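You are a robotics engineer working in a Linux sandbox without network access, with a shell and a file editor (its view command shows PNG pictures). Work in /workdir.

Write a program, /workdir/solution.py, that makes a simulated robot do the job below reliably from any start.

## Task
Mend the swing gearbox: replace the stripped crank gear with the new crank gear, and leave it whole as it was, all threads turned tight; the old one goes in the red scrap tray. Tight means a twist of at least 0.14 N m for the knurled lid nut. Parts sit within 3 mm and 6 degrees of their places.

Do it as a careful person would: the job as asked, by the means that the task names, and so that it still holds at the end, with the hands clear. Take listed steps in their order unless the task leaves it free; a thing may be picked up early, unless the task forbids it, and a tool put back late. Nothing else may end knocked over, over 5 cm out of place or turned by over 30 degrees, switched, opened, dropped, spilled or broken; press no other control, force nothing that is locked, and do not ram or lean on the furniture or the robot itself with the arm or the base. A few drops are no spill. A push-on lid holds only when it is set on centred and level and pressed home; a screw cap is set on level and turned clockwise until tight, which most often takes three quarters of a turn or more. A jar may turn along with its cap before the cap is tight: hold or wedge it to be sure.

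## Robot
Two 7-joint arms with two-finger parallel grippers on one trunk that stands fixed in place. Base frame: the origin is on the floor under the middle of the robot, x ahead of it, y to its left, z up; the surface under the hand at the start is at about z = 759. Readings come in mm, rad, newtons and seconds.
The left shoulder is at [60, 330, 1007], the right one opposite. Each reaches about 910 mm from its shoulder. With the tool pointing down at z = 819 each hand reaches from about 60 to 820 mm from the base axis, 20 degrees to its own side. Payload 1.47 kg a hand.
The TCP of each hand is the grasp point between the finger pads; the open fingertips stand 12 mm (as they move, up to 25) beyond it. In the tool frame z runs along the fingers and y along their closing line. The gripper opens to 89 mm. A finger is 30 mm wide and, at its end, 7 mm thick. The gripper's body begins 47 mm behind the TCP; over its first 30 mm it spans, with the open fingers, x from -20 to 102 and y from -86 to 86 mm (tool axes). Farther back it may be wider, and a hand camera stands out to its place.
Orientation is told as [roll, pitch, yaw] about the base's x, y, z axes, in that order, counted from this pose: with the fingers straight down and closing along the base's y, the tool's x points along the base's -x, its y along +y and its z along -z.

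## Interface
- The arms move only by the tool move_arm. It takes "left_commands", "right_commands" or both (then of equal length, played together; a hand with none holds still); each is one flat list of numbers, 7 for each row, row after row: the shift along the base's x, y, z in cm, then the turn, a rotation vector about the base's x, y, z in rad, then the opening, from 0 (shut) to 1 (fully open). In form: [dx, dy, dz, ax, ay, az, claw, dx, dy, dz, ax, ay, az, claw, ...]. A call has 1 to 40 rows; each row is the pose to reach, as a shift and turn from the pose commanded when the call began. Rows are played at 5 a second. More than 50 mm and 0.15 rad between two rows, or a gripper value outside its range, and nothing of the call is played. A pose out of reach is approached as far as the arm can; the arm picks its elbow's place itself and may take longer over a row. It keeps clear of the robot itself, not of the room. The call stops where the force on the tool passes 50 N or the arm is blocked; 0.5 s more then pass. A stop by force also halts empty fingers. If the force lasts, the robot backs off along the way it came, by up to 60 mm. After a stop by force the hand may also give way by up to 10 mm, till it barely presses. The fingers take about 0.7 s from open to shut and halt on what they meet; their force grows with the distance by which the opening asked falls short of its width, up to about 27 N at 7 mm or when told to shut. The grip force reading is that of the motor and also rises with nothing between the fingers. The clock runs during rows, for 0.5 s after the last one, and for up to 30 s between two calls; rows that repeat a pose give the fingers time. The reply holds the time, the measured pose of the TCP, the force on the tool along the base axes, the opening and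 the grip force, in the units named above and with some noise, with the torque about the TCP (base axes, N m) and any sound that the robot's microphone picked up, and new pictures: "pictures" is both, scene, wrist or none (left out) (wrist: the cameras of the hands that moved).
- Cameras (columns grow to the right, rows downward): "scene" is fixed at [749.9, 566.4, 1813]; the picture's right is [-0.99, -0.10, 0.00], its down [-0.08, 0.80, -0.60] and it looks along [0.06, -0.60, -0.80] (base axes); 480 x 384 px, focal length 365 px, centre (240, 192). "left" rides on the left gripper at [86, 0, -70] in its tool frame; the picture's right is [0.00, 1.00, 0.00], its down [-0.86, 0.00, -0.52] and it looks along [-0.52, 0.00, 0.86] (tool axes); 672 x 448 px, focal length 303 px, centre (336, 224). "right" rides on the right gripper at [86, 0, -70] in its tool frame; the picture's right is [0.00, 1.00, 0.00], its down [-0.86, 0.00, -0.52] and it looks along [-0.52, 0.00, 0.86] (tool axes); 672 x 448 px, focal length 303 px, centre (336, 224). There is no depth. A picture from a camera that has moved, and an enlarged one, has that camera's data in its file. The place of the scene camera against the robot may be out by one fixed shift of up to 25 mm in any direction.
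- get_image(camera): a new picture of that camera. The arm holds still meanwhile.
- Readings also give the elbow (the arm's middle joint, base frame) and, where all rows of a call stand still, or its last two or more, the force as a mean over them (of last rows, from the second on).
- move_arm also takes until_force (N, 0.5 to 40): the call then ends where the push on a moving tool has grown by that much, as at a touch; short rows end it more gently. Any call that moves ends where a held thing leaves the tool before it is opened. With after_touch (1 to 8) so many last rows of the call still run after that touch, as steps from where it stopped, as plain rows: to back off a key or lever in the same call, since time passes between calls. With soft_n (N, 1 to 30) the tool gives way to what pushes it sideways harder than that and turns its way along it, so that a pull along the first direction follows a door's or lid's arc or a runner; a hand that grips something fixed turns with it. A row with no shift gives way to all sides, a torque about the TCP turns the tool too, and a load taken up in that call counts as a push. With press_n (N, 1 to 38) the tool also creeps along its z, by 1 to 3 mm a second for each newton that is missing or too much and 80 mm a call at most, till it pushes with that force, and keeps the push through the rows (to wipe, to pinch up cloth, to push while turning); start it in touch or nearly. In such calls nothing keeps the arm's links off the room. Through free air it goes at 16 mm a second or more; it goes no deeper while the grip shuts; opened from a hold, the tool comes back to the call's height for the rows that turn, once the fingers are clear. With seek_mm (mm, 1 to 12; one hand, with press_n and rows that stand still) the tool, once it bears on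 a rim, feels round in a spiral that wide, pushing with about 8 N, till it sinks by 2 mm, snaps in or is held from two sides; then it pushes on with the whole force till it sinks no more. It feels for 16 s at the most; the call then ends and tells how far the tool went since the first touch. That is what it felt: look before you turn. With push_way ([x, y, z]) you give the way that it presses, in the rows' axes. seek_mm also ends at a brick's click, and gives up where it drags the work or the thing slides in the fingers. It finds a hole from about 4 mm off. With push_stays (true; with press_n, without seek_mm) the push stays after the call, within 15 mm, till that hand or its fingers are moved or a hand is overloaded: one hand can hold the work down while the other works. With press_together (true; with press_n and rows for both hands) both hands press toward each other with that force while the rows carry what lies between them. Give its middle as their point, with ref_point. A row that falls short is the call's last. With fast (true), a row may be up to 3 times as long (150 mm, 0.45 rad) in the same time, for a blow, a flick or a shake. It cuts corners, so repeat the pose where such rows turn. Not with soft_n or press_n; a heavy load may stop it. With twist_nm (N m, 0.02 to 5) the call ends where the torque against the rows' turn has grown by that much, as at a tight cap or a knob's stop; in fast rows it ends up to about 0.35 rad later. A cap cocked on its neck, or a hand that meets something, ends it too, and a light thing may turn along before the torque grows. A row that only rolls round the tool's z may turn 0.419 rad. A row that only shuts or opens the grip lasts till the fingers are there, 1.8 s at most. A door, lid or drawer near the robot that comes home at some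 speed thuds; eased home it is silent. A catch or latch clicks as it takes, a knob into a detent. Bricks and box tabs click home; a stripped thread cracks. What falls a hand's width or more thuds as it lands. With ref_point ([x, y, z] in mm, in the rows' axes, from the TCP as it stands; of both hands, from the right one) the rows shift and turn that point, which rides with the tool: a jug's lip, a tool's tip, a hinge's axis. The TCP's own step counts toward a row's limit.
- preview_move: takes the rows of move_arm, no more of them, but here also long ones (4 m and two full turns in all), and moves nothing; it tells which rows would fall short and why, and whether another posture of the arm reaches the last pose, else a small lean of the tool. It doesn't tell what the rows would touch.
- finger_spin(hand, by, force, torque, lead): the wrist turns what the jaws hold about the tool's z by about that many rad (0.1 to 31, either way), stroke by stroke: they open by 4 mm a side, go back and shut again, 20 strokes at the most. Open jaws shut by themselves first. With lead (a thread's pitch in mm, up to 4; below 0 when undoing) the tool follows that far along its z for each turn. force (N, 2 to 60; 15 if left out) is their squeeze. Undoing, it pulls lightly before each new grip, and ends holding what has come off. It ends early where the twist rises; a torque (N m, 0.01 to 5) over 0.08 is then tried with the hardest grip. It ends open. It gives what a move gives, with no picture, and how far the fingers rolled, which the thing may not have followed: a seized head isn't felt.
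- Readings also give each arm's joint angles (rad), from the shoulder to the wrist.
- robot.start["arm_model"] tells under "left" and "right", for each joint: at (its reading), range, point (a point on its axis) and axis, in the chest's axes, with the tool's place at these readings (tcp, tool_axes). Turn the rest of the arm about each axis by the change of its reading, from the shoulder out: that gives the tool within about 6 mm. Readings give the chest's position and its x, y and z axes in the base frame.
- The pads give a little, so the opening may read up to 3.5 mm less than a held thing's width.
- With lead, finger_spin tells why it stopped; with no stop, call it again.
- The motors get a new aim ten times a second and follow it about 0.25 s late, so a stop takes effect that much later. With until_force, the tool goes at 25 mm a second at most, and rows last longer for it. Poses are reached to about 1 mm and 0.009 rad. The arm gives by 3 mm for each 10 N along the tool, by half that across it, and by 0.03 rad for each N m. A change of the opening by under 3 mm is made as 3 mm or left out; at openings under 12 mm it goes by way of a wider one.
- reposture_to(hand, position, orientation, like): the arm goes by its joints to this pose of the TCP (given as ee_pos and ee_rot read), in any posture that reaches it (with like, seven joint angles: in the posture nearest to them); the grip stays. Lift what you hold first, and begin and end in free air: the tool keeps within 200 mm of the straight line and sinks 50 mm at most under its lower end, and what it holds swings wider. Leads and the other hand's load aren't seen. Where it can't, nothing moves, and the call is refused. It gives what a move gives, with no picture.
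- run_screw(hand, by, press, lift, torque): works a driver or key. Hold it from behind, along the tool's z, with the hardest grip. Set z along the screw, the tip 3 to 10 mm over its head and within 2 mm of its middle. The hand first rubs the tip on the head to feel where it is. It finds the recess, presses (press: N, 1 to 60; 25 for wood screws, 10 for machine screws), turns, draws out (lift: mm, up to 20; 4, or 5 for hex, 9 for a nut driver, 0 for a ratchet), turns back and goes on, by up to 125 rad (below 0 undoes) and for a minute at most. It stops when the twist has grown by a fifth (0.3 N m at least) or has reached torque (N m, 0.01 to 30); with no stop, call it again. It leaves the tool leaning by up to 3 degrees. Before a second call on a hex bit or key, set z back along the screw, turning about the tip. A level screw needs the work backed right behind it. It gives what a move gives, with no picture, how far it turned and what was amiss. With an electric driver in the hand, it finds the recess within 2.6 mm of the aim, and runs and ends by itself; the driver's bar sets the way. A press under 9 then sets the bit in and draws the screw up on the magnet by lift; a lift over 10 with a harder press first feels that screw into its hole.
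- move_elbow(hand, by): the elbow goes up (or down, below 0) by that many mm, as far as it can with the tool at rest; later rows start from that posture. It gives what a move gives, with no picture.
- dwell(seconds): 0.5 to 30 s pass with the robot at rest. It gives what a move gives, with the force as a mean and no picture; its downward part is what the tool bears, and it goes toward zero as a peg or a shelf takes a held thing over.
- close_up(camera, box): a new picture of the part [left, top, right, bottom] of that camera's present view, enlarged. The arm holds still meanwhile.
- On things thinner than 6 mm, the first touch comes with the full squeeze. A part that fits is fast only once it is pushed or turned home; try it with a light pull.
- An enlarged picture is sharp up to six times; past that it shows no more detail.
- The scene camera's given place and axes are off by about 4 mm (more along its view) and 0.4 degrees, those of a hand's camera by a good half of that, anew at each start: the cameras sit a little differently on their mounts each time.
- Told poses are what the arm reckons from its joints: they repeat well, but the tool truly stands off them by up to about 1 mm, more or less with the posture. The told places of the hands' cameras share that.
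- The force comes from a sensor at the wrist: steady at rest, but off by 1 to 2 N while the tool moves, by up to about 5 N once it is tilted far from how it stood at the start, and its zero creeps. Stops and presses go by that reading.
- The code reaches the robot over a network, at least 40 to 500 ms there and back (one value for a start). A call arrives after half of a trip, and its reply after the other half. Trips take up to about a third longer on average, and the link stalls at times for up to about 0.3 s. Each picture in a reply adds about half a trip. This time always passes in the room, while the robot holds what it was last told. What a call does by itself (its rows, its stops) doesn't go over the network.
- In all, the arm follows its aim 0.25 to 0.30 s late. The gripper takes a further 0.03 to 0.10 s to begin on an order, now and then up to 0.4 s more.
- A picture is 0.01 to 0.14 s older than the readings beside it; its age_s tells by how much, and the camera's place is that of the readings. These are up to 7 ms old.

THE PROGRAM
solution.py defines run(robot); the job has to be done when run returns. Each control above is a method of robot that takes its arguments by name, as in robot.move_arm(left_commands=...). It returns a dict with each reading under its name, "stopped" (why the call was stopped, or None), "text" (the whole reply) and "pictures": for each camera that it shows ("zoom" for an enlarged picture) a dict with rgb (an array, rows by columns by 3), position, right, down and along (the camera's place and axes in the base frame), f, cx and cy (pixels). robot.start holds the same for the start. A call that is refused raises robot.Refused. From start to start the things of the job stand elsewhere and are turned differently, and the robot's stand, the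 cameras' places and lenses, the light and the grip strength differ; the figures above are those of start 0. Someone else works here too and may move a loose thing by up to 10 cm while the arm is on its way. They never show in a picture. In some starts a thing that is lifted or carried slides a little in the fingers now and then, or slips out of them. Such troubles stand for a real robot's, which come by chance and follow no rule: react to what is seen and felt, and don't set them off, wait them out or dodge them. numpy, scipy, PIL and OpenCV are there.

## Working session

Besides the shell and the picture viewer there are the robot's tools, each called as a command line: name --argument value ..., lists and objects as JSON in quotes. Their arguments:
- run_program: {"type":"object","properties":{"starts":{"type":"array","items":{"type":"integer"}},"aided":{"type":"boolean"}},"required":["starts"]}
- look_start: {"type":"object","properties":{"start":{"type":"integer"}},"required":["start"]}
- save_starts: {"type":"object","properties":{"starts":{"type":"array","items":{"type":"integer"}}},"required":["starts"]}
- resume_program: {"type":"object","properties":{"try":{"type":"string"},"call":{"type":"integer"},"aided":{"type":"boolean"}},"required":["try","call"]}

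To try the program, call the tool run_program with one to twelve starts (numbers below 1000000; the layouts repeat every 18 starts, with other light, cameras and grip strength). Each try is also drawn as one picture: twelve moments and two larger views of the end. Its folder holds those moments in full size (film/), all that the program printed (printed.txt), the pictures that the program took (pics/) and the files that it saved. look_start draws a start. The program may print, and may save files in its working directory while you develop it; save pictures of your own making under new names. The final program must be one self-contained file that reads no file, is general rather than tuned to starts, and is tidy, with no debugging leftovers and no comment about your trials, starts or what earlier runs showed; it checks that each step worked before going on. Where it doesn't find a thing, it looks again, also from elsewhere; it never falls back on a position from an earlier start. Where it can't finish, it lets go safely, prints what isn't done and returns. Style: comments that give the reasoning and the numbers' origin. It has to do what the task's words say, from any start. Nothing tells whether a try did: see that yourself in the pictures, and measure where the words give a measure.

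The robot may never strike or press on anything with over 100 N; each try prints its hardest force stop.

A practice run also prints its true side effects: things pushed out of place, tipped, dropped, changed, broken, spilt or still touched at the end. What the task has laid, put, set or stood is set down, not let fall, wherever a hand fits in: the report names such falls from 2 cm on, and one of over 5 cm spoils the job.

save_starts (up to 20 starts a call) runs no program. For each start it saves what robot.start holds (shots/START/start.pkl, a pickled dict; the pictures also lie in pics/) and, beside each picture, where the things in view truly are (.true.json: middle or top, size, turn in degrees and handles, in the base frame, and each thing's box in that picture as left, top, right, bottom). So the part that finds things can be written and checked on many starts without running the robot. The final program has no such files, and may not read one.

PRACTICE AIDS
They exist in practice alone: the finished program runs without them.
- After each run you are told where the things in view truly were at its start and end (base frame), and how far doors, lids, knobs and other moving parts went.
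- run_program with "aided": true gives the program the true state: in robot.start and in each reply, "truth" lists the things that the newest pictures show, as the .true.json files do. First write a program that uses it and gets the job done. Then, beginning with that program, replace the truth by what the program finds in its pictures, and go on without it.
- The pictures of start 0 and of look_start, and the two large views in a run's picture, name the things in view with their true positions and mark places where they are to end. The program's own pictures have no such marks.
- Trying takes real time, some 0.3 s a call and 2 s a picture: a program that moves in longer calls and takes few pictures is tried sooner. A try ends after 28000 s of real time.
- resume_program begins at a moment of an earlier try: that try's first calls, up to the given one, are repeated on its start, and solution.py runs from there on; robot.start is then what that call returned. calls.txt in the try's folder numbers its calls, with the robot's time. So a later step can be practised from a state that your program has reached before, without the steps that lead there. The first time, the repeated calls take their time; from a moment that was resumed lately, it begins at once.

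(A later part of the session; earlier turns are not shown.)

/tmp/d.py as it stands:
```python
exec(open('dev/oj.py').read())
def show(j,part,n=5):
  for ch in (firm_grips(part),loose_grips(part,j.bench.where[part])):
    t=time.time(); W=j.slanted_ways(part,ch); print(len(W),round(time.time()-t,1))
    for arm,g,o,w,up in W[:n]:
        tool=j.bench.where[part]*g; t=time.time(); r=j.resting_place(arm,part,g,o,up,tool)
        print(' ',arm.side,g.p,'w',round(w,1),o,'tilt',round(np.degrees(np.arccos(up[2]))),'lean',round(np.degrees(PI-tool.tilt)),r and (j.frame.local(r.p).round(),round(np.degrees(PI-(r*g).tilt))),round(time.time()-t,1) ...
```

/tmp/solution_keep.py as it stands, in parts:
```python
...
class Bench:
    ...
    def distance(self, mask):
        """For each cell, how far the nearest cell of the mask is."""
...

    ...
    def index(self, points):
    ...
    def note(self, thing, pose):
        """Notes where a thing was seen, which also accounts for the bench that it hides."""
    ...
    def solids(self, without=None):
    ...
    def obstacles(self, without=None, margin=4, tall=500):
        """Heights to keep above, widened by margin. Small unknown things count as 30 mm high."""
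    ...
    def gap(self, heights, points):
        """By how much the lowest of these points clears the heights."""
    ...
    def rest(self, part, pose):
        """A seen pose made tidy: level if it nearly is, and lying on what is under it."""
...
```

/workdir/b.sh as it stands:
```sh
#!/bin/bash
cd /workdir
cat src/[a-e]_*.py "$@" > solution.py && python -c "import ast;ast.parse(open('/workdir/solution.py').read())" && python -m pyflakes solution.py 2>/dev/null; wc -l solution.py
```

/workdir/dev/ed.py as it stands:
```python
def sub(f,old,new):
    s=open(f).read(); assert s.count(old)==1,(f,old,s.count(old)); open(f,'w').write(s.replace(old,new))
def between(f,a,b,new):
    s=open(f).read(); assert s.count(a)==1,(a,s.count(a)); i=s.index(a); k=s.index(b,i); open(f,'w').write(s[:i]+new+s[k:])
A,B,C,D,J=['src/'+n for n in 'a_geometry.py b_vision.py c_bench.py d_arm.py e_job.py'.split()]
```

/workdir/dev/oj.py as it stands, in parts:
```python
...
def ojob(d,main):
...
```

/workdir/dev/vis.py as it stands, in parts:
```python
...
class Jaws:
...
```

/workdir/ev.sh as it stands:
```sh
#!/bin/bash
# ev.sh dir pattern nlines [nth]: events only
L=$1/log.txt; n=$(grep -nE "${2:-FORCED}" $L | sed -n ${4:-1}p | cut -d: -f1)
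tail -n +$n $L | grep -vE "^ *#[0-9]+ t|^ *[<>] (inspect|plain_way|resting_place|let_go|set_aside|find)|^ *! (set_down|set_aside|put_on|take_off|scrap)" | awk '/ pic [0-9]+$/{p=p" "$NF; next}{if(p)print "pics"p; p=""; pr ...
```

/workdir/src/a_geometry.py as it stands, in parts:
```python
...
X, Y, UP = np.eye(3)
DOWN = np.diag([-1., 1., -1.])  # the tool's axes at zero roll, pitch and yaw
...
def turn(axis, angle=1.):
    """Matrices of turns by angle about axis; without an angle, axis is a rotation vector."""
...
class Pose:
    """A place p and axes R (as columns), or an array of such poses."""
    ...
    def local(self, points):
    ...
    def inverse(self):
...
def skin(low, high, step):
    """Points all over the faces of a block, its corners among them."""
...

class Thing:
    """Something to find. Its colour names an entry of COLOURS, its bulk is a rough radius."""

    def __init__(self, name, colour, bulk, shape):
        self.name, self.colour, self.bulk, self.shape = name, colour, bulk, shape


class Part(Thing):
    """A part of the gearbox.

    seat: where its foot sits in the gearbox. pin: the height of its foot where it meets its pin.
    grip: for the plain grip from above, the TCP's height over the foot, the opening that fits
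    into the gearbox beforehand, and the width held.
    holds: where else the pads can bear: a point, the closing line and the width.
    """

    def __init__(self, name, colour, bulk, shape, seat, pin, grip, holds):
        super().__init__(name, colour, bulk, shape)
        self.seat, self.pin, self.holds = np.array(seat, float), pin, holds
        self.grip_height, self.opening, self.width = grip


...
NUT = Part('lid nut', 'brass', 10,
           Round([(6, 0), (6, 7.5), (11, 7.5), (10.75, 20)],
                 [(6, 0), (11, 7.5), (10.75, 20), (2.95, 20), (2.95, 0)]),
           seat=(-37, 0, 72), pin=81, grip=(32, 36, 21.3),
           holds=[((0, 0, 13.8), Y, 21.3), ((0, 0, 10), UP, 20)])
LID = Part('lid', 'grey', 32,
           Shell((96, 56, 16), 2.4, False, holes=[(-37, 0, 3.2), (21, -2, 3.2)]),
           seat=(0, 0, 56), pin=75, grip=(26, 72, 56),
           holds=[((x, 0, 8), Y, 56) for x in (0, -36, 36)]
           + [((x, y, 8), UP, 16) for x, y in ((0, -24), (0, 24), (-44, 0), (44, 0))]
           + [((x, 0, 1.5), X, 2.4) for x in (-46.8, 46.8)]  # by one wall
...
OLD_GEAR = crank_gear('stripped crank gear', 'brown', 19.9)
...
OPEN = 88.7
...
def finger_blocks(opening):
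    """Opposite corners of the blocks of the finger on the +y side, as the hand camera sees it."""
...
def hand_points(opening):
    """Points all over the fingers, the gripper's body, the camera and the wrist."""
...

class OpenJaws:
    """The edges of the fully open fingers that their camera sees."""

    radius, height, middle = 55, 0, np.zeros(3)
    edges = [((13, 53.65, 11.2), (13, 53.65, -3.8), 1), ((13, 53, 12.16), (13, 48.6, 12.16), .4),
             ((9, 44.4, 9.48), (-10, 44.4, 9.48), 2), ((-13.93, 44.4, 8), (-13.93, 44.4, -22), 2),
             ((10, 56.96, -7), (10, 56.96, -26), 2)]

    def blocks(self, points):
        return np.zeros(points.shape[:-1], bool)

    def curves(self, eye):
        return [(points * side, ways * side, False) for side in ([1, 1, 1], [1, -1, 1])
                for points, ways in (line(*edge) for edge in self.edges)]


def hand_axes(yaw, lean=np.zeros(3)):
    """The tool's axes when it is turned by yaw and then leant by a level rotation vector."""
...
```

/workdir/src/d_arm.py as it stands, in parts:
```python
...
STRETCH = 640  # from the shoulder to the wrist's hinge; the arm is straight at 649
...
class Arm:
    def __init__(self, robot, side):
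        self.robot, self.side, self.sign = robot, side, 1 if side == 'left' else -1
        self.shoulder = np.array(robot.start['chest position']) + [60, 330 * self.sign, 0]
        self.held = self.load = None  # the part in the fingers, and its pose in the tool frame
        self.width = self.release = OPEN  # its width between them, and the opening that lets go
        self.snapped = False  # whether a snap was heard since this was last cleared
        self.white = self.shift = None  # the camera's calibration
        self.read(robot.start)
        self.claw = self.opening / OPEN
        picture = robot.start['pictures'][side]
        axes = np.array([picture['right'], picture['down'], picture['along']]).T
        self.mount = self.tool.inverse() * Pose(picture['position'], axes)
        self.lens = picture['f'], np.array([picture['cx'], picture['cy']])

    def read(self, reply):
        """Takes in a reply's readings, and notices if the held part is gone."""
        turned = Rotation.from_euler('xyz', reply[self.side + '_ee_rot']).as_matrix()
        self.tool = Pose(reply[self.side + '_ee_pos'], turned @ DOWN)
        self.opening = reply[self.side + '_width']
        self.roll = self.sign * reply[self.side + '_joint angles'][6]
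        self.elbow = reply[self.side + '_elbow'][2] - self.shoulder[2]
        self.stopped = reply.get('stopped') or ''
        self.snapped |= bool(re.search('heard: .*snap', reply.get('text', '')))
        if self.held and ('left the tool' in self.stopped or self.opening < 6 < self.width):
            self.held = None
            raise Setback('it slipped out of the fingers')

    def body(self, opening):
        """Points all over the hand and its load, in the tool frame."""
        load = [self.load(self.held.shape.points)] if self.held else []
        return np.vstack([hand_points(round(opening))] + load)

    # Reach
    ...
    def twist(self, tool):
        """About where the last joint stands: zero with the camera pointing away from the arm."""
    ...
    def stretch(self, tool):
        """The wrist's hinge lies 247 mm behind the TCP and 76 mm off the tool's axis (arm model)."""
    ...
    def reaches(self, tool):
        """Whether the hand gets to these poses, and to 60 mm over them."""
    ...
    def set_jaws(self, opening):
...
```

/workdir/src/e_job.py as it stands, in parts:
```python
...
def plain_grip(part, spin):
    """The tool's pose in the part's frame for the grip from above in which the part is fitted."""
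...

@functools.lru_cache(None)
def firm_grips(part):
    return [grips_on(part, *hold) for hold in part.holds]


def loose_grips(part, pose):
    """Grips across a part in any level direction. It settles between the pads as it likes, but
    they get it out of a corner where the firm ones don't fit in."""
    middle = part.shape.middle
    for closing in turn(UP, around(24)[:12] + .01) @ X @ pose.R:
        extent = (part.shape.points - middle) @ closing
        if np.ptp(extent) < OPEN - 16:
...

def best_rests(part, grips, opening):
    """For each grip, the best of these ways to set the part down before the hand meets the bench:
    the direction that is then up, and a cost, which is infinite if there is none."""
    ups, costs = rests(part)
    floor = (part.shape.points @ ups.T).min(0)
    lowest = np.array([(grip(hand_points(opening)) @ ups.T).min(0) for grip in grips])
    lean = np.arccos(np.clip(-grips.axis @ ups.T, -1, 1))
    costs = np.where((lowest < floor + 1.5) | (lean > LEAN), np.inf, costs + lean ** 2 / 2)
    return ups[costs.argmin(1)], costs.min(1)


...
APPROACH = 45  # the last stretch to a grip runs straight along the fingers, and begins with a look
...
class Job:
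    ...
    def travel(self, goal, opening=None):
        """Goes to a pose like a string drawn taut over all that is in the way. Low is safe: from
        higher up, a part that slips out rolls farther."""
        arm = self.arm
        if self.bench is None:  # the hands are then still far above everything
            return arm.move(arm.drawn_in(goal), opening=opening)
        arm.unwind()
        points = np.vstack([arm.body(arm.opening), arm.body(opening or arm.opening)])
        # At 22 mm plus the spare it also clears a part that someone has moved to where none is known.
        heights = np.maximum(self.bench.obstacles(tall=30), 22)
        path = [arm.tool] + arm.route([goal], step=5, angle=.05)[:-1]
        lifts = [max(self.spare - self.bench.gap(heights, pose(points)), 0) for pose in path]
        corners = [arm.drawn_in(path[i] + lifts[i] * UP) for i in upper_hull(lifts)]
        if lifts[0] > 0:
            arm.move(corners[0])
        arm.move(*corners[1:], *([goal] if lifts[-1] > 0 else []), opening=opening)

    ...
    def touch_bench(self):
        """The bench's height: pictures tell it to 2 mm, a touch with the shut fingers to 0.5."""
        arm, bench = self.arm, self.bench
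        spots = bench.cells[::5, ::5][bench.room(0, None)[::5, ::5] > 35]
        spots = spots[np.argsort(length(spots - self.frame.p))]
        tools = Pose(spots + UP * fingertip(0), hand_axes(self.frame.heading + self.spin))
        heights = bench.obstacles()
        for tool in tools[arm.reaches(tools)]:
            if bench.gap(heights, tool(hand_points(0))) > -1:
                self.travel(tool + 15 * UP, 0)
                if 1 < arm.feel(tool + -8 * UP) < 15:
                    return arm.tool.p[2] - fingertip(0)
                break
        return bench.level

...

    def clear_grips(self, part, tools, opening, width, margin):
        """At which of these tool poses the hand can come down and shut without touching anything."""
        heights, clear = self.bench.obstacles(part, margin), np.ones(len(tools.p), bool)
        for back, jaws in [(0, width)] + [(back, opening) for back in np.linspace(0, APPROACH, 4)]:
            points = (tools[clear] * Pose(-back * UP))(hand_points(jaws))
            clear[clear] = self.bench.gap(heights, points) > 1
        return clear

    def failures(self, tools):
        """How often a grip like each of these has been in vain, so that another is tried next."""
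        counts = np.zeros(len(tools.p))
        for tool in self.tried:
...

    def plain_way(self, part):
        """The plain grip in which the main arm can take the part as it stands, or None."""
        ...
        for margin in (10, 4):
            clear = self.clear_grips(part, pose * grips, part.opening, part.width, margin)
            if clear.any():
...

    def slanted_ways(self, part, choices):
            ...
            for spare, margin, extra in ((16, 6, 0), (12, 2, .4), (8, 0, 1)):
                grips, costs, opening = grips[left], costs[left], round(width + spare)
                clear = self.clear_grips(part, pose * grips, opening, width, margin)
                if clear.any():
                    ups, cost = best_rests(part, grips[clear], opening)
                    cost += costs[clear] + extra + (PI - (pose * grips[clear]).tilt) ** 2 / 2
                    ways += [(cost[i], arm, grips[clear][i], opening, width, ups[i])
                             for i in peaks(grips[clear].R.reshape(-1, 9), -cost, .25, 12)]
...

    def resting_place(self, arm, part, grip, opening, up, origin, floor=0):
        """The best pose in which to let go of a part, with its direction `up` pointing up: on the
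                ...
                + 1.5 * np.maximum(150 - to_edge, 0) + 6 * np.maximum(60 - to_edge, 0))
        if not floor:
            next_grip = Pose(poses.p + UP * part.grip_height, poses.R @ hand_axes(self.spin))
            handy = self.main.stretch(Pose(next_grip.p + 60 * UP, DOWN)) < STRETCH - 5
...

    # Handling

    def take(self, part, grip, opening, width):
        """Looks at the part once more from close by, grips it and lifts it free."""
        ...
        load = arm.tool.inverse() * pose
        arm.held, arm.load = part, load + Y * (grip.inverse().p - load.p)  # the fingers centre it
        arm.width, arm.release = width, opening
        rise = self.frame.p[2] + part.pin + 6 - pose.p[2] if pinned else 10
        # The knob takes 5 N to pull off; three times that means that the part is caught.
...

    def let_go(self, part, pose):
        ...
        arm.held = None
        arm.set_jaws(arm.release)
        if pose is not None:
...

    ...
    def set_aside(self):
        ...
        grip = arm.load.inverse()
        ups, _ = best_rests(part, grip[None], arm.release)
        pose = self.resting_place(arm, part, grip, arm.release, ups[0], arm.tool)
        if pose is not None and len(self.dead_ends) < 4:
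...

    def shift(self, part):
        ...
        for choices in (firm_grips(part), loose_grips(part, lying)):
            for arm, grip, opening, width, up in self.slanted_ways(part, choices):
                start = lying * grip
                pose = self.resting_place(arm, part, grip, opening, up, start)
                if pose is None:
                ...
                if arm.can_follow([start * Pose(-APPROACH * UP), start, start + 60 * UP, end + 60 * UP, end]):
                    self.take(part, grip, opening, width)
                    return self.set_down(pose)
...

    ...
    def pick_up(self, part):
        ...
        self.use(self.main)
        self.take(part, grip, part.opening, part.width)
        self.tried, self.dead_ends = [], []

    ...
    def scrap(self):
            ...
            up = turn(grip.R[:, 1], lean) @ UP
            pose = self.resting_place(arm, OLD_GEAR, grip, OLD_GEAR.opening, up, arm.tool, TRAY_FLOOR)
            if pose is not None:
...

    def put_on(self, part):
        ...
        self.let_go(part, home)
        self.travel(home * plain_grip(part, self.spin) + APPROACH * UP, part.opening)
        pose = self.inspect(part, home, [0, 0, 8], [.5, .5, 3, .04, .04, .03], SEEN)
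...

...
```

run_program --starts '[9,5,10]' --aided true

```text
start 9: the program ran to its end; ended at 810 s after 297 calls; force stops 0; side effects: swing wheel on the floor; picture: runs/042_start9/film.png
truly, at the start (base frame, mm): new crank gear middle [589.0, 42.0, 772.0], turned 131.0 degrees; gearbox lid middle [660.0, -92.0, 823.0], turned -90.0 degrees; knurled lid nut middle [660.0, -55.0, 841.0], turned -90.0 degrees; swing knob middle [658.0, -113.0, 847.0], turned -90.0 degrees; swing scrap top [563.0, -89.0, 763.0], turned 180.0 degrees; red scrap tray middle [563.0, -89.0, 771.0], turned 180.0 degrees
truly, at the end (base frame, mm): new crank gear middle [589.0, 42.0, 772.0], turned 131.0 degrees; worm wheel middle [795.0, -552.0, 13.0], turned 87.0 degrees; gearbox lid middle [619.0, 106.0, 767.0], turned -30.0 degrees; knurled lid nut middle [663.0, 24.0, 769.0], turned 45.0 degrees; swing knob middle [571.0, -229.0, 773.0], turned -16.0 degrees; stripped crank gear middle [658.0, -86.0, 812.0], turned -90.0 degrees; swing scrap top [563.0, -88.0, 763.0], turned -180.0 degrees
truly, parts that move: press ram slides from 0 (shut) to 44 (open) mm: -0 at the start, -0 to -0 on the way, -0 at the end
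pull the knob off: dropped
unscrew the lid nut: dropped
lift the worm wheel out: dropped; dropped
Giving up: the worm wheel is nowhere to be seen. Not done: lift the worm wheel out; put the stripped gear into the scrap tray; fit the new crank gear; fit the worm wheel; fit the lid; screw the lid nut tight; push the knob home.
calls 297 clock 810.4 cpu 171

start 5: the program ran to its end; ended at 904 s after 322 calls; force stops 0; side effects: none; picture: runs/042_start5/film.png
truly, at the start (base frame, mm): new crank gear middle [468.0, 399.0, 772.0], turned 22.0 degrees; gearbox lid middle [567.0, 437.0, 823.0], turned -45.0 degrees; knurled lid nut middle [541.0, 463.0, 841.0], turned -45.0 degrees; swing knob middle [581.0, 421.0, 847.0], turned -45.0 degrees; swing scrap top [428.0, 561.0, 763.0], turned 173.0 degrees; red scrap tray middle [428.0, 561.0, 771.0], turned 173.0 degrees
truly, at the end (base frame, mm): gearbox lid middle [567.0, 436.0, 823.0], turned -45.0 degrees; knurled lid nut middle [541.0, 463.0, 841.0], turned -66.0 degrees; swing knob middle [581.0, 421.0, 847.0], turned -156.0 degrees; stripped crank gear middle [438.0, 561.0, 776.0], turned -60.0 degrees; swing scrap top [428.0, 561.0, 763.0], turned 173.0 degrees; red scrap tray middle [428.0, 561.0, 771.0], turned 173.0 degrees
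truly, parts that move: press ram slides from 0 (shut) to 44 (open) mm: -0 at the start, -0 to -0 on the way, -0 at the end; press lever turns from 0 (shut) to 115 (open) degrees: -0 at the start, -0 to -0 on the way, -0 at the end
pull the knob off: dropped
lift the worm wheel out: dropped
put the stripped gear into the scrap tray: dropped
push the knob home: dropped
The gearbox is mended.
calls 322 clock 904.1 cpu 99

start 10: the program ran to its end; ended at 1001 s after 377 calls; force stops 0; side effects: none; picture: runs/042_start10/film.png
truly, at the start (base frame, mm): new crank gear middle [493.0, 117.0, 772.0], turned 38.0 degrees; gearbox lid middle [567.0, -58.0, 823.0], turned -45.0 degrees; knurled lid nut middle [541.0, -32.0, 841.0], turned -45.0 degrees; swing knob middle [581.0, -74.0, 847.0], turned -45.0 degrees; swing scrap top [422.0, -20.0, 763.0], turned -92.0 degrees; red scrap tray middle [422.0, -20.0, 771.0], turned -92.0 degrees
truly, at the end (base frame, mm): new crank gear middle [562.0, -55.0, 812.0], turned 23.0 degrees; gearbox lid middle [568.0, -58.0, 823.0], turned -45.0 degrees; knurled lid nut middle [541.0, -32.0, 841.0], turned 31.0 degrees; swing knob middle [581.0, -74.0, 847.0], turned 171.0 degrees; stripped crank gear middle [421.0, -9.0, 776.0], turned -60.0 degrees; swing scrap top [422.0, -20.0, 763.0], turned -92.0 degrees; sponge middle [495.0, 566.0, 916.0]; nail brush middle [580.0, 637.0, 917.0], turned -53.0 degrees
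truly, parts that move: press ram slides from 0 (shut) to 44 (open) mm: -0 at the start, -0 to -0 on the way, -0 at the end; left front guard clip turns from 0 (shut) to 90 (open) degrees: 90 at the start, 90 to 90 on the way, 90 at the end; third second small parts rack drawer slides from 0 (shut) to 125 (open) mm: 0 at the start, 0 to 0 on the way, 0 at the end; bottom second small parts rack drawer slides from 0 (shut) to 125 (open) mm: 0 at the start, 0 to 0 on the way, 0 at the end; second second small parts rack drawer slides from 0 (shut) to 125 (open) mm: 0 at the start, 0 to 0 on the way, 0 at the end; bottom left small parts rack drawer slides from 0 (shut) to 125 (open) mm: 0 at the start, 0 to 0 on the way, 0 at the end; third left small parts rack drawer slides from 0 (shut) to 125 (open) mm: 0 at the start, 0 to 0 on the way, 0 at the end; bottom third small parts rack drawer slides from 0 (shut) to 125 (open) mm: 0 at the start, 0 to 0 on the way, 0 at the end
pull the knob off: dropped; dropped
lift the lid off: the lid will not stand up
lift the worm wheel out: dropped
push the knob home: dropped
The gearbox is mended.
calls 377 clock 1000.6 cpu 101
```

```bash
cd /workdir && ./ev.sh runs/042_start10 "^> take_off lid $" 60; ./ev.sh runs/042_start9 "FORCED DROP worm" 22
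```

```text
> take_off lid 
> take lid <[ 0. 0. 26.] yaw 0 lean 0> 72 56 
pics 25
judge inspect lid 1.59 <[567.4 -57.2 814.9] hd -45 tilt 0.0> ERR [ 0.43 0.83 -0.1 ]
> set_down <[ 516. -150.7 758.9] hd -45 tilt 0.0> 
> shift lid 
#119 preview every row is in reach
> take lid <[ 0. 0. 25.] yaw 0 lean 0> 68 56 
pics 26
judge inspect lid 1.58 <[ 516.7 -150.9 758.9] hd -45 tilt 0.0> ERR [-0.29 0.11 -0.1 ]
> set_down <[ 516. -150.7 758.9] hd -45 tilt 0.0> 
< shift None 4.0s 
> shift lid 
#134 preview right hand would fall short: row 7, 8, 9, 10, 11, 12, 13, 14, 15, 16 (row 7: joint 7 at its end (1 is at the shoulder); short by 0.0 mm and 1.222 rad;
#135 preview every row is in reach
> take lid <[-36. 0. 25.] yaw 0 lean 0> 68 56 
pics 27
judge inspect lid 1.78 <[ 516.2 -151.2 758.9] hd -45 tilt 0.0> ERR [ 0.16 -0.16 -0.1 ]
> set_down <[ 516. -150.7 758.9] hd -45 tilt 0.0> 
> shift lid 
#148 preview every row is in reach
> take lid <[ 0. 0. 25.] yaw -180 lean 0> 68 56 
pics 28
judge inspect lid 1.68 <[ 516.7 -150.1 758.9] hd -46 tilt 0.0> ERR [-0.28 0.87 -0.1 ]
> set_down <[ 516. -150.7 758.9] hd -45 tilt 0.0> 
> shift lid 
#164 preview every row is in reach
> take lid <[-36. 0. 25.] yaw -180 lean 0> 68 56 
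pics 29
judge inspect lid 1.74 <[ 516.1 -151. 758.9] hd -45 tilt 0.0> ERR [ 0.1 -0.01 -0.1 ]
> set_down <[ 516. -150.7 758.9] hd -45 tilt 0.0> 
> take_off lid 
> shift lid 
#178 preview right hand would fall short: row 7, 8, 9, 10, 11, 12, 13, 14, 15, 16 (row 7: joint 7 at its end (1 is at the shoulder); short by 2.0 mm and 0.367 rad;
#179 preview every row is in reach
> take lid <[36. 0. 25.] yaw -180 lean 0> 68 56 
pics 30
judge inspect lid 1.59 <[ 517.2 -149.9 758.9] hd -45 tilt 0.0> ERR [ 0.16 1.14 -0.1 ]
> set_down <[ 507.5 -159.1 758.9] hd -45 tilt 0.0> 
> take_off worm wheel 
> take worm wheel <[ 0. 0. 42.5] yaw 0 lean 0> 28 13 
pics 31
judge inspect worm wheel 1.40 <[580.4 -73.7 798.9] hd -45 tilt 0.0> ERR [-0.64 0.3 -0.1 ]
> set_down <[686.3 -15.6 758.9] hd -75 tilt 0.0> 
FORCED DROP worm wheel [ 54.27 113.84 67.5 ]
> take_off worm wheel 
pics 32 33 34 35 36 37
recognise worm wheel [689.12 -23.54 766.9 ] 1.77 <[687. -15.8 758.8] hd -150 tilt 0.5> ERR [-0.07 0.08 -0.22]
< take_off None 12.8s 
> scrap 
> take stripped crank gear <[ 0. 0. 38.] yaw 0 lean 0> 28 13 
pics 38
judge inspect stripped crank gear 1.61 <[561.6 -54.5 798.9] hd -45 tilt 0.0> ERR [ 0.57 0.5 -0.1 ]
pics 39
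> fit_tray [v] [420.73 -17.47 758.9 ] [1.53] 
judge <genexpr> scrap tray 1.21 <[420.4 -19.6 758.9] hd 87 tilt 0.0> ERR [-1.64 0.37 0.4 ]
< fit_tray True 0.3s 
> set_down <[420.5 -8.8 762.9] hd -60 tilt 0.0> 
pics 40
judge inspect stripped crank gear 1.74 <[420.7 -8.5 762.9] hd -45 tilt 0.0> ERR [-0.26 0.49 -0.11]
FORCED DROP worm wheel [ 46.91 -36.89 141.7 ]
> take_off worm wheel 
pics 51 52 53 54 55 56
recognise worm wheel [ 642.14 -129.75 812.2 ] 1.53 <[ 640.8 -121. 805. ] hd -75 tilt 5.7> ERR [ 0.11 -0.12 -1.05]
> shift worm wheel 
#243 preview every row is in reach
> take worm wheel <[-0. -6. 41.3] yaw -90 lean 0> 25 13 
pics 57
judge inspect worm wheel 1.28 <[ 643. -120.7 805. ] hd -90 tilt 0.0> ERR [ 0.96 0.27 -1.05]
> set_down <[ 594.4 -290.3 758.7] hd -105 tilt 0.0> 
FORCED DROP worm wheel [133.06 -53.23 127.87]
! shift Setback('dropped')
> take_off worm wheel 
pics 58 59 60 61 62 63
recognise worm wheel [ 599.89 -256.5 766.7 ] 0.08 <[ 587.7 -256.9 783.5] yaw 78 lean 41> ERR [-203.85 302.78 760.66]
pics 64 65 66
recognise worm wheel [ 716.89 -211. 851.2 ] -0.06 <[ 711.2 -209.4 828.4] hd 53 tilt 16.5> ERR [-81.78 345.7 827.85]
pics 67 68 69
recognise worm wheel [ 573.89 -256.5 766.7 ] 0.11 <[ 594.4 -251.7 784. ] hd 121 tilt 93.9> ERR [-203.6 312.96 770.1 ]
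pics 70 71 72 73 74
recognise worm wheel [ 586.89 -279.25 766.7 ] 0.05 <[ 594.6 -282.5 766.3] hd 58 tilt 56.5> ERR [-197.77 280.01 760.53]
pics 75 76 77 78
```

```bash
cd /workdir && cat > /tmp/d1.py <<'E'
exec(open('/tmp/d.py').read())
j,P,vw,F=ojob('runs/042_start10','right')
print(F.p,F.heading)
j.bench.where[LID]=Pose([516.,-150.7,758.9],turn(UP,F.heading))
g=plain_grip(LID,np.zeros(1)); t=j.bench.where[LID]*g
print(j.main.twist(t),j.main.stretch(t),j.main.reaches(t))
for m in (10,6,4): print(j.clear_grips(LID,t,72,56,m))
print(j.plain_way(LID))
E
python /tmp/d1.py; grep -nE "set_down|resting_place|plain_way" runs/042_start10/log.txt | sed -n 1,24p | cut -c1-200
```

```text
[567.37 -57.54 758.9 ] -0.7897521696998636
[1.98] [414.7] [ True]
[False]
[False]
[False]
None
46: > plain_way knob 
47: < plain_way <[ 0.  0. 35.] yaw 0 lean 0> 0.0s 
62:  > resting_place right knob <[ 0.2 -0.  35.4] yaw -0 lean 0> 40 [0. 0. 1.] <[581.4 -74.4 887.2] yaw -46 lean 0> 
63:  < resting_place <[652.6  18.5 758.9] hd -45 tilt 0.0> 0.3s 
64:  > set_down <[652.6  18.5 758.9] hd -45 tilt 0.0> 
69:  ! set_down Setback('dropped')
88: > plain_way knob 
89: < plain_way <[ 0.  0. 35.] yaw 0 lean 0> 0.0s 
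104:  > resting_place right knob <[ 0.1 -0.1 34.4] yaw 0 lean 0> 40 [0. 0. 1.] <[582.1 -75.7 886.7] yaw -45 lean 0> 
105:  < resting_place <[652.6  18.5 758.9] hd -45 tilt 0.0> 0.3s 
106:  > set_down <[652.6  18.5 758.9] hd -45 tilt 0.0> 
111:  ! set_down Setback('dropped')
131: > plain_way knob 
133:  > resting_place right knob <[-0.8  2.  36.6] yaw 112 lean 8> 38 [0. 0. 1.] <[618.4 -18.4 803.5] yaw 67 lean 7> 
134:  < resting_place <[644.1  27.  758.9] hd 75 tilt 0.0> 0.3s 
149:  > set_down <[644.1  27.  758.9] hd 75 tilt 0.0> 
157: > plain_way knob 
158: < plain_way <[ 0.  0. 35.] yaw 0 lean 0> 0.0s 
161: > plain_way lid nut 
162: < plain_way <[ 0.  0. 32.] yaw 0 lean 0> 0.0s 
179:  > resting_place right lid nut <[-0.1 -0.1 31.8] yaw 90 lean 0> 36 [0. 0. 1.] <[540.3 -31.1 877.2] yaw 45 lean 0> 
180:  < resting_place <[516.9  53.  758.9] hd -15 tilt 0.0> 0.4s 
181:  > set_down <[516.9  53.  758.9] hd -15 tilt 0.0> 
190: > plain_way lid nut 
```

```bash
cd /workdir && cat >> /tmp/d1.py <<'E'
for m in (4,6):
  H=j.bench.obstacles(LID,m)
  for back,jaws in [(0,56),(0,72),(15,72),(30,72),(45,72)]:
    pts=(t*Pose(-back*UP))(hand_points(jaws))[0]; gaps=pts[:,2]-j.bench.level-H[j.bench.index(pts)]; k=gaps.argmin()
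    print(m,back,jaws,gaps[k],hand_points(jaws)[k],F.local(pts[k]),H[j.bench.index(pts[k])])
b=j.bench
img=np.dstack([b.top*120+b.solids()*1.3,b.clutter*120,b.tall*200]).astype(np.uint8)
cv2.imwrite('v/m.png',cv2.resize(img.transpose(1,0,2)[::-1],None,fx=1.5,fy=1.5))
E
python /tmp/d1.py
```

```text
[567.37 -57.54 758.9 ] -0.7897521696998636
[1.98] [414.7] [ True]
[False]
[False]
[False]
None
4 0 56 -1.1368683772161603e-13 [-15.  70. -30.] [ 45.   -32.07  56.  ] 56.0
4 0 72 4.156521739130312 [-15.    78.   -34.16] [ 45.   -24.07  60.16] 56.0
4 15 72 19.156521739130312 [-15.    78.   -34.16] [ 45.   -24.07  75.16] 56.0
4 30 72 34.15652173913031 [-15.    78.   -34.16] [ 45.   -24.07  90.16] 56.0
4 45 72 49.15652173913031 [-15.    78.   -34.16] [ 45.   -24.07 105.16] 56.0
6 0 56 -1.1368683772161603e-13 [-15.  70. -30.] [ 45.   -32.07  56.  ] 56.0
6 0 72 4.156521739130312 [-15.    78.   -34.16] [ 45.   -24.07  60.16] 56.0
6 15 72 19.156521739130312 [-15.    78.   -34.16] [ 45.   -24.07  75.16] 56.0
6 30 72 34.15652173913031 [-15.    78.   -34.16] [ 45.   -24.07  90.16] 56.0
6 45 72 49.15652173913031 [-15.    78.   -34.16] [ 45.   -24.07 105.16] 56.0
```

```bash
cd /workdir && cat > /tmp/e.py <<'E'
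exec(open('dev/ed.py').read())
between(A,'''@functools.lru_cache(None)
def hand_points''','class OpenJaws','''@functools.lru_cache(None)
def hand_points(*openings):
    """Points all over the fingers at these openings, the gripper's body, the camera and the wrist."""
    finger = [skin(*block, step) for opening in openings
              for block, step in zip(finger_blocks(opening), (5, 10, 15, 20))]
    body = [skin((-20, -50, -77), (20, 50, -47), 20), skin((20, -25, -100), (102, 25, -47), 20),
            skin((-48, -55, -290), (48, 55, -77), 40)]
    return np.vstack(finger + [points * [1, -1, 1] for points in finger] + body)


''')
sub(A,'''    grip: for the plain grip from above, the TCP's height over the foot, the opening that fits
    into the gearbox beforehand, and the width held.
''','''    grip: for the plain grip from above, the TCP's height over the foot, the opening that fits
    into the gearbox beforehand, and the width held.
''')
sub(A,'''        self.grip_height, self.opening, self.width = grip
''','''        self.grip_height, self.jaws = grip[0], Jaws(*grip[1:])
''')
sub(A,'''class Thing:
''','''Jaws = collections.namedtuple('Jaws', 'opening width')  # before and after a grip, and during it


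class Thing:
''')
sub(D,'''        self.width = self.release = OPEN  # its width between them, and the opening that lets go
''','''        self.jaws = None  # how they hold it
''')
sub(D,'self.opening < 6 < self.width','self.opening < 6 < self.jaws.width')
sub(D,'''    def body(self, opening):
        """Points all over the hand and its load, in the tool frame."""
        load = [self.load(self.held.shape.points)] if self.held else []
        return np.vstack([hand_points(round(opening))] + load)
''','''    def body(self, opening):
        """Points all over the hand, as it is and at another opening, and its load (tool frame)."""
        load = [self.load(self.held.shape.points)] if self.held else []
        return np.vstack([hand_points(round(self.opening), round(opening))] + load)
''')
sub(J,'''        points = np.vstack([arm.body(arm.opening), arm.body(opening or arm.opening)])
''','''        points = arm.body(arm.opening if opening is None else opening)
''')
sub(J,'def best_rests(part, grips, opening):','def best_rests(part, grips, jaws):')
sub(J,'(grip(hand_points(opening)) @ ups.T)','(grip(hand_points(*jaws)) @ ups.T)')
between(J,'    def clear_grips(','    def failures','''    def clear_grips(self, part, tools, jaws, margin):
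        """At which of these tool poses the hand can come, shut, open and go without touching anything."""
        heights, clear = self.bench.obstacles(part, margin), np.ones(len(tools.p), bool)
        for back in np.linspace(0, APPROACH, 4):
            points = hand_points(jaws.opening) if back else hand_points(*jaws)
            clear[clear] = self.bench.gap(heights, (tools[clear] * Pose(-back * UP))(points)) > 1
        return clear

''')
sub(J,'self.clear_grips(part, pose * grips, part.opening, part.width, margin)','self.clear_grips(part, pose * grips, part.jaws, margin)')
sub(J,'''                grips, costs, opening = grips[left], costs[left], round(width + spare)
                clear = self.clear_grips(part, pose * grips, opening, width, margin)
''','''                grips, costs, jaws = grips[left], costs[left], Jaws(width + spare, width)
                clear = self.clear_grips(part, pose * grips, jaws, margin)
''')
sub(J,'best_rests(part, grips[clear], opening)','best_rests(part, grips[clear], jaws)')
sub(J,'grips[clear][i], opening, width, ups[i])','grips[clear][i], jaws, ups[i])')
sub(J,'def resting_place(self, arm, part, grip, opening, up, origin, floor=0):','def resting_place(self, arm, part, grip, jaws, up, origin, floor=0):')
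between(J,'''        if not floor:
            next_grip''','    # Handling','''        grips = [(tools, jaws)]
        if not floor:
            next_grip = Pose(poses.p + UP * part.grip_height, poses.R @ hand_axes(self.spin))
            handy = self.main.stretch(Pose(next_grip.p + 60 * UP, DOWN)) < STRETCH - 5
            if end[2] < .95:  # the grip that stands it up will have the camera beyond its top
                camera = bench.index(poses(fallen(85 * UP)))
                cost += 6 * np.maximum(70 - bench.distance(bench.housing > 30)[camera], 0)
            elif part is LID and up[2] > .95:  # there is only one grip to fit it with
                handy = self.main.reaches(next_grip)
                grips.append((next_grip, part.jaws))
            cost += 1000 * ~handy
        ranking = np.argsort(cost)
        for batch in np.array_split(ranking[free[ranking] > 6][:1500], 10):
            for hands, jaws in grips:
                batch = batch[self.clear_grips(part, hands[batch], jaws, 6)]
            if len(batch):
                return poses[batch[0]]
        return None

''')
sub(J,'def take(self, part, grip, opening, width):','def take(self, part, grip, jaws):')
sub(J,'''        arm, bench = self.arm, self.bench
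        pose = bench.where[part]
''','''        arm, bench, (opening, width) = self.arm, self.bench, jaws
        pose = bench.where[part]
''')
sub(J,'''        arm.held, arm.load = part, load + Y * (grip.inverse().p - load.p)  # the fingers centre it
        arm.width, arm.release = width, opening
''','''        arm.load = load + Y * (grip.inverse().p - load.p)  # the fingers centre it
        arm.held, arm.jaws = part, jaws
''')
sub(J,'arm.set_jaws(arm.release)','arm.set_jaws(arm.jaws.opening)')
sub(J,'best_rests(part, grip[None], arm.release)','best_rests(part, grip[None], arm.jaws)')
sub(J,'grip, arm.release, ups[0]','grip, arm.jaws, ups[0]')
sub(J,'for arm, grip, opening, width, up in self.slanted_ways','for arm, grip, jaws, up in self.slanted_ways')
sub(J,'self.resting_place(arm, part, grip, opening, up, start)','self.resting_place(arm, part, grip, jaws, up, start)')
sub(J,'self.take(part, grip, opening, width)','self.take(part, grip, jaws)')
sub(J,'self.take(part, grip, part.opening, part.width)','self.take(part, grip, part.jaws)')
sub(J,'grip, OLD_GEAR.opening, up','grip, arm.jaws, up')
sub(J,'APPROACH * UP, part.opening)','APPROACH * UP, part.jaws.opening)')
E
python /tmp/e.py && ./b.sh dev/hook.py && sed -i 's/for arm,g,o,w,up in W/for arm,g,o,up in W/; s/'"'w',round(w,1),o,"'/o,/' /tmp/d.py && cat > /tmp/d1.py <<'E'
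exec(open('/tmp/d.py').read())
j,P,vw,F=ojob('runs/039_start6','left')
j.bench.note(NUT,j.bench.rest(NUT,Pose([621.51,69.36,762.28],turn(UP,np.radians(-110))@turn(Y,np.radians(58))))); show(j,NUT,2)
j,P,vw,F=ojob('runs/042_start10','right')
g=plain_grip(LID,0); t=time.time()
r=j.resting_place(j.main,LID,g,LID.jaws,UP,F*Pose(LID.seat+30*UP)*g); print(r.p,time.time()-t)
j.bench.where[LID]=r; print(j.plain_way(LID))
E
python /tmp/d1.py; grep -n "opening\b" src/e_job.py | grep -v "#" | head -40
```

```text
1785 solution.py
31 2.3
  left [-11.03   0.    27.09] Jaws(opening=33.3, width=21.3) tilt 0 lean 2 (array([-114.,   90.,    0.]), 60) 0.2
  left [-9.2   0.   28.42] Jaws(opening=33.3, width=21.3) tilt 16 lean 5 (array([-104.,   41.,    2.]), 37) 0.2
60 3.8
  left [-7.85  1.23 31.57] Jaws(opening=np.float64(38.64077765235587), width=np.float64(22.640777652355872)) tilt 16 lean 10 (array([-104.,   53.,    2.]), 33) 0.2
  left [-13.17   0.72  28.83] Jaws(opening=np.float64(38.64077765235587), width=np.float64(22.640777652355872)) tilt 0 lean 5 (array([-114.,   90.,    0.]), 63) 0.2
[661.     9.94 758.9 ] 0.1941816806793213
<__main__.Pose object at 0x7f65c147d250>
131:    def travel(self, goal, opening=None):
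136:            return arm.move(arm.drawn_in(goal), opening=opening)
138:        points = arm.body(arm.opening if opening is None else opening)
146:        arm.move(*corners[1:], *([goal] if lifts[-1] > 0 else []), opening=opening)
148:    def viewpoint(self, point, distance, yaw, opening):
157:                gap = self.bench.gap(self.bench.obstacles(tall=30), pose(arm.body(opening)))
220:                          arm.tool, arm.opening) for arm in self.arms]
365:            points = hand_points(jaws.opening) if back else hand_points(*jaws)
464:        arm, bench, (opening, width) = self.arm, self.bench, jaws
467:        self.travel(pose * grip * Pose(-APPROACH * UP), opening)
485:                arm.set_jaws(opening)
489:        if abs(arm.opening - width) > max(4, .3 * width):
490:            arm.set_jaws(opening)
506:        arm.set_jaws(arm.jaws.opening)
637:        self.travel(self.viewpoint(bench.where[TRAY].p, 80, yaw, arm.opening))
668:        self.travel(home * plain_grip(part, self.spin) + APPROACH * UP, part.jaws.opening)
```

run_program --starts '[54]' --aided true

```text
start 54: the program ran to its end; ended at 641 s after 211 calls; force stops 0; side effects: none; picture: runs/043_start54/film.png
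truly, at the start (base frame, mm): new crank gear middle [647.0, 138.0, 772.0], turned 40.0 degrees; gearbox lid middle [610.0, -42.0, 823.0], turned -90.0 degrees; knurled lid nut middle [610.0, -5.0, 841.0], turned -90.0 degrees; swing knob middle [608.0, -63.0, 847.0], turned -90.0 degrees; swing scrap top [505.0, 47.0, 763.0], turned -92.0 degrees; red scrap tray middle [505.0, 47.0, 771.0], turned -92.0 degrees
truly, at the end (base frame, mm): new crank gear middle [608.0, -36.0, 812.0], turned 25.0 degrees; worm wheel middle [608.0, -63.0, 812.0], turned -90.0 degrees; gearbox lid middle [610.0, -41.0, 823.0], turned -89.0 degrees; knurled lid nut middle [610.0, -5.0, 841.0], turned -100.0 degrees; swing knob middle [608.0, -63.0, 847.0], turned -61.0 degrees; stripped crank gear middle [509.0, 49.0, 776.0], turned -90.0 degrees; swing scrap top [505.0, 47.0, 763.0], turned -92.0 degrees
truly, parts that move: press ram slides from 0 (shut) to 44 (open) mm: -0 at the start, -0 to -0 on the way, -0 at the end
The gearbox is mended.
calls 211 clock 641.4 cpu 54
```

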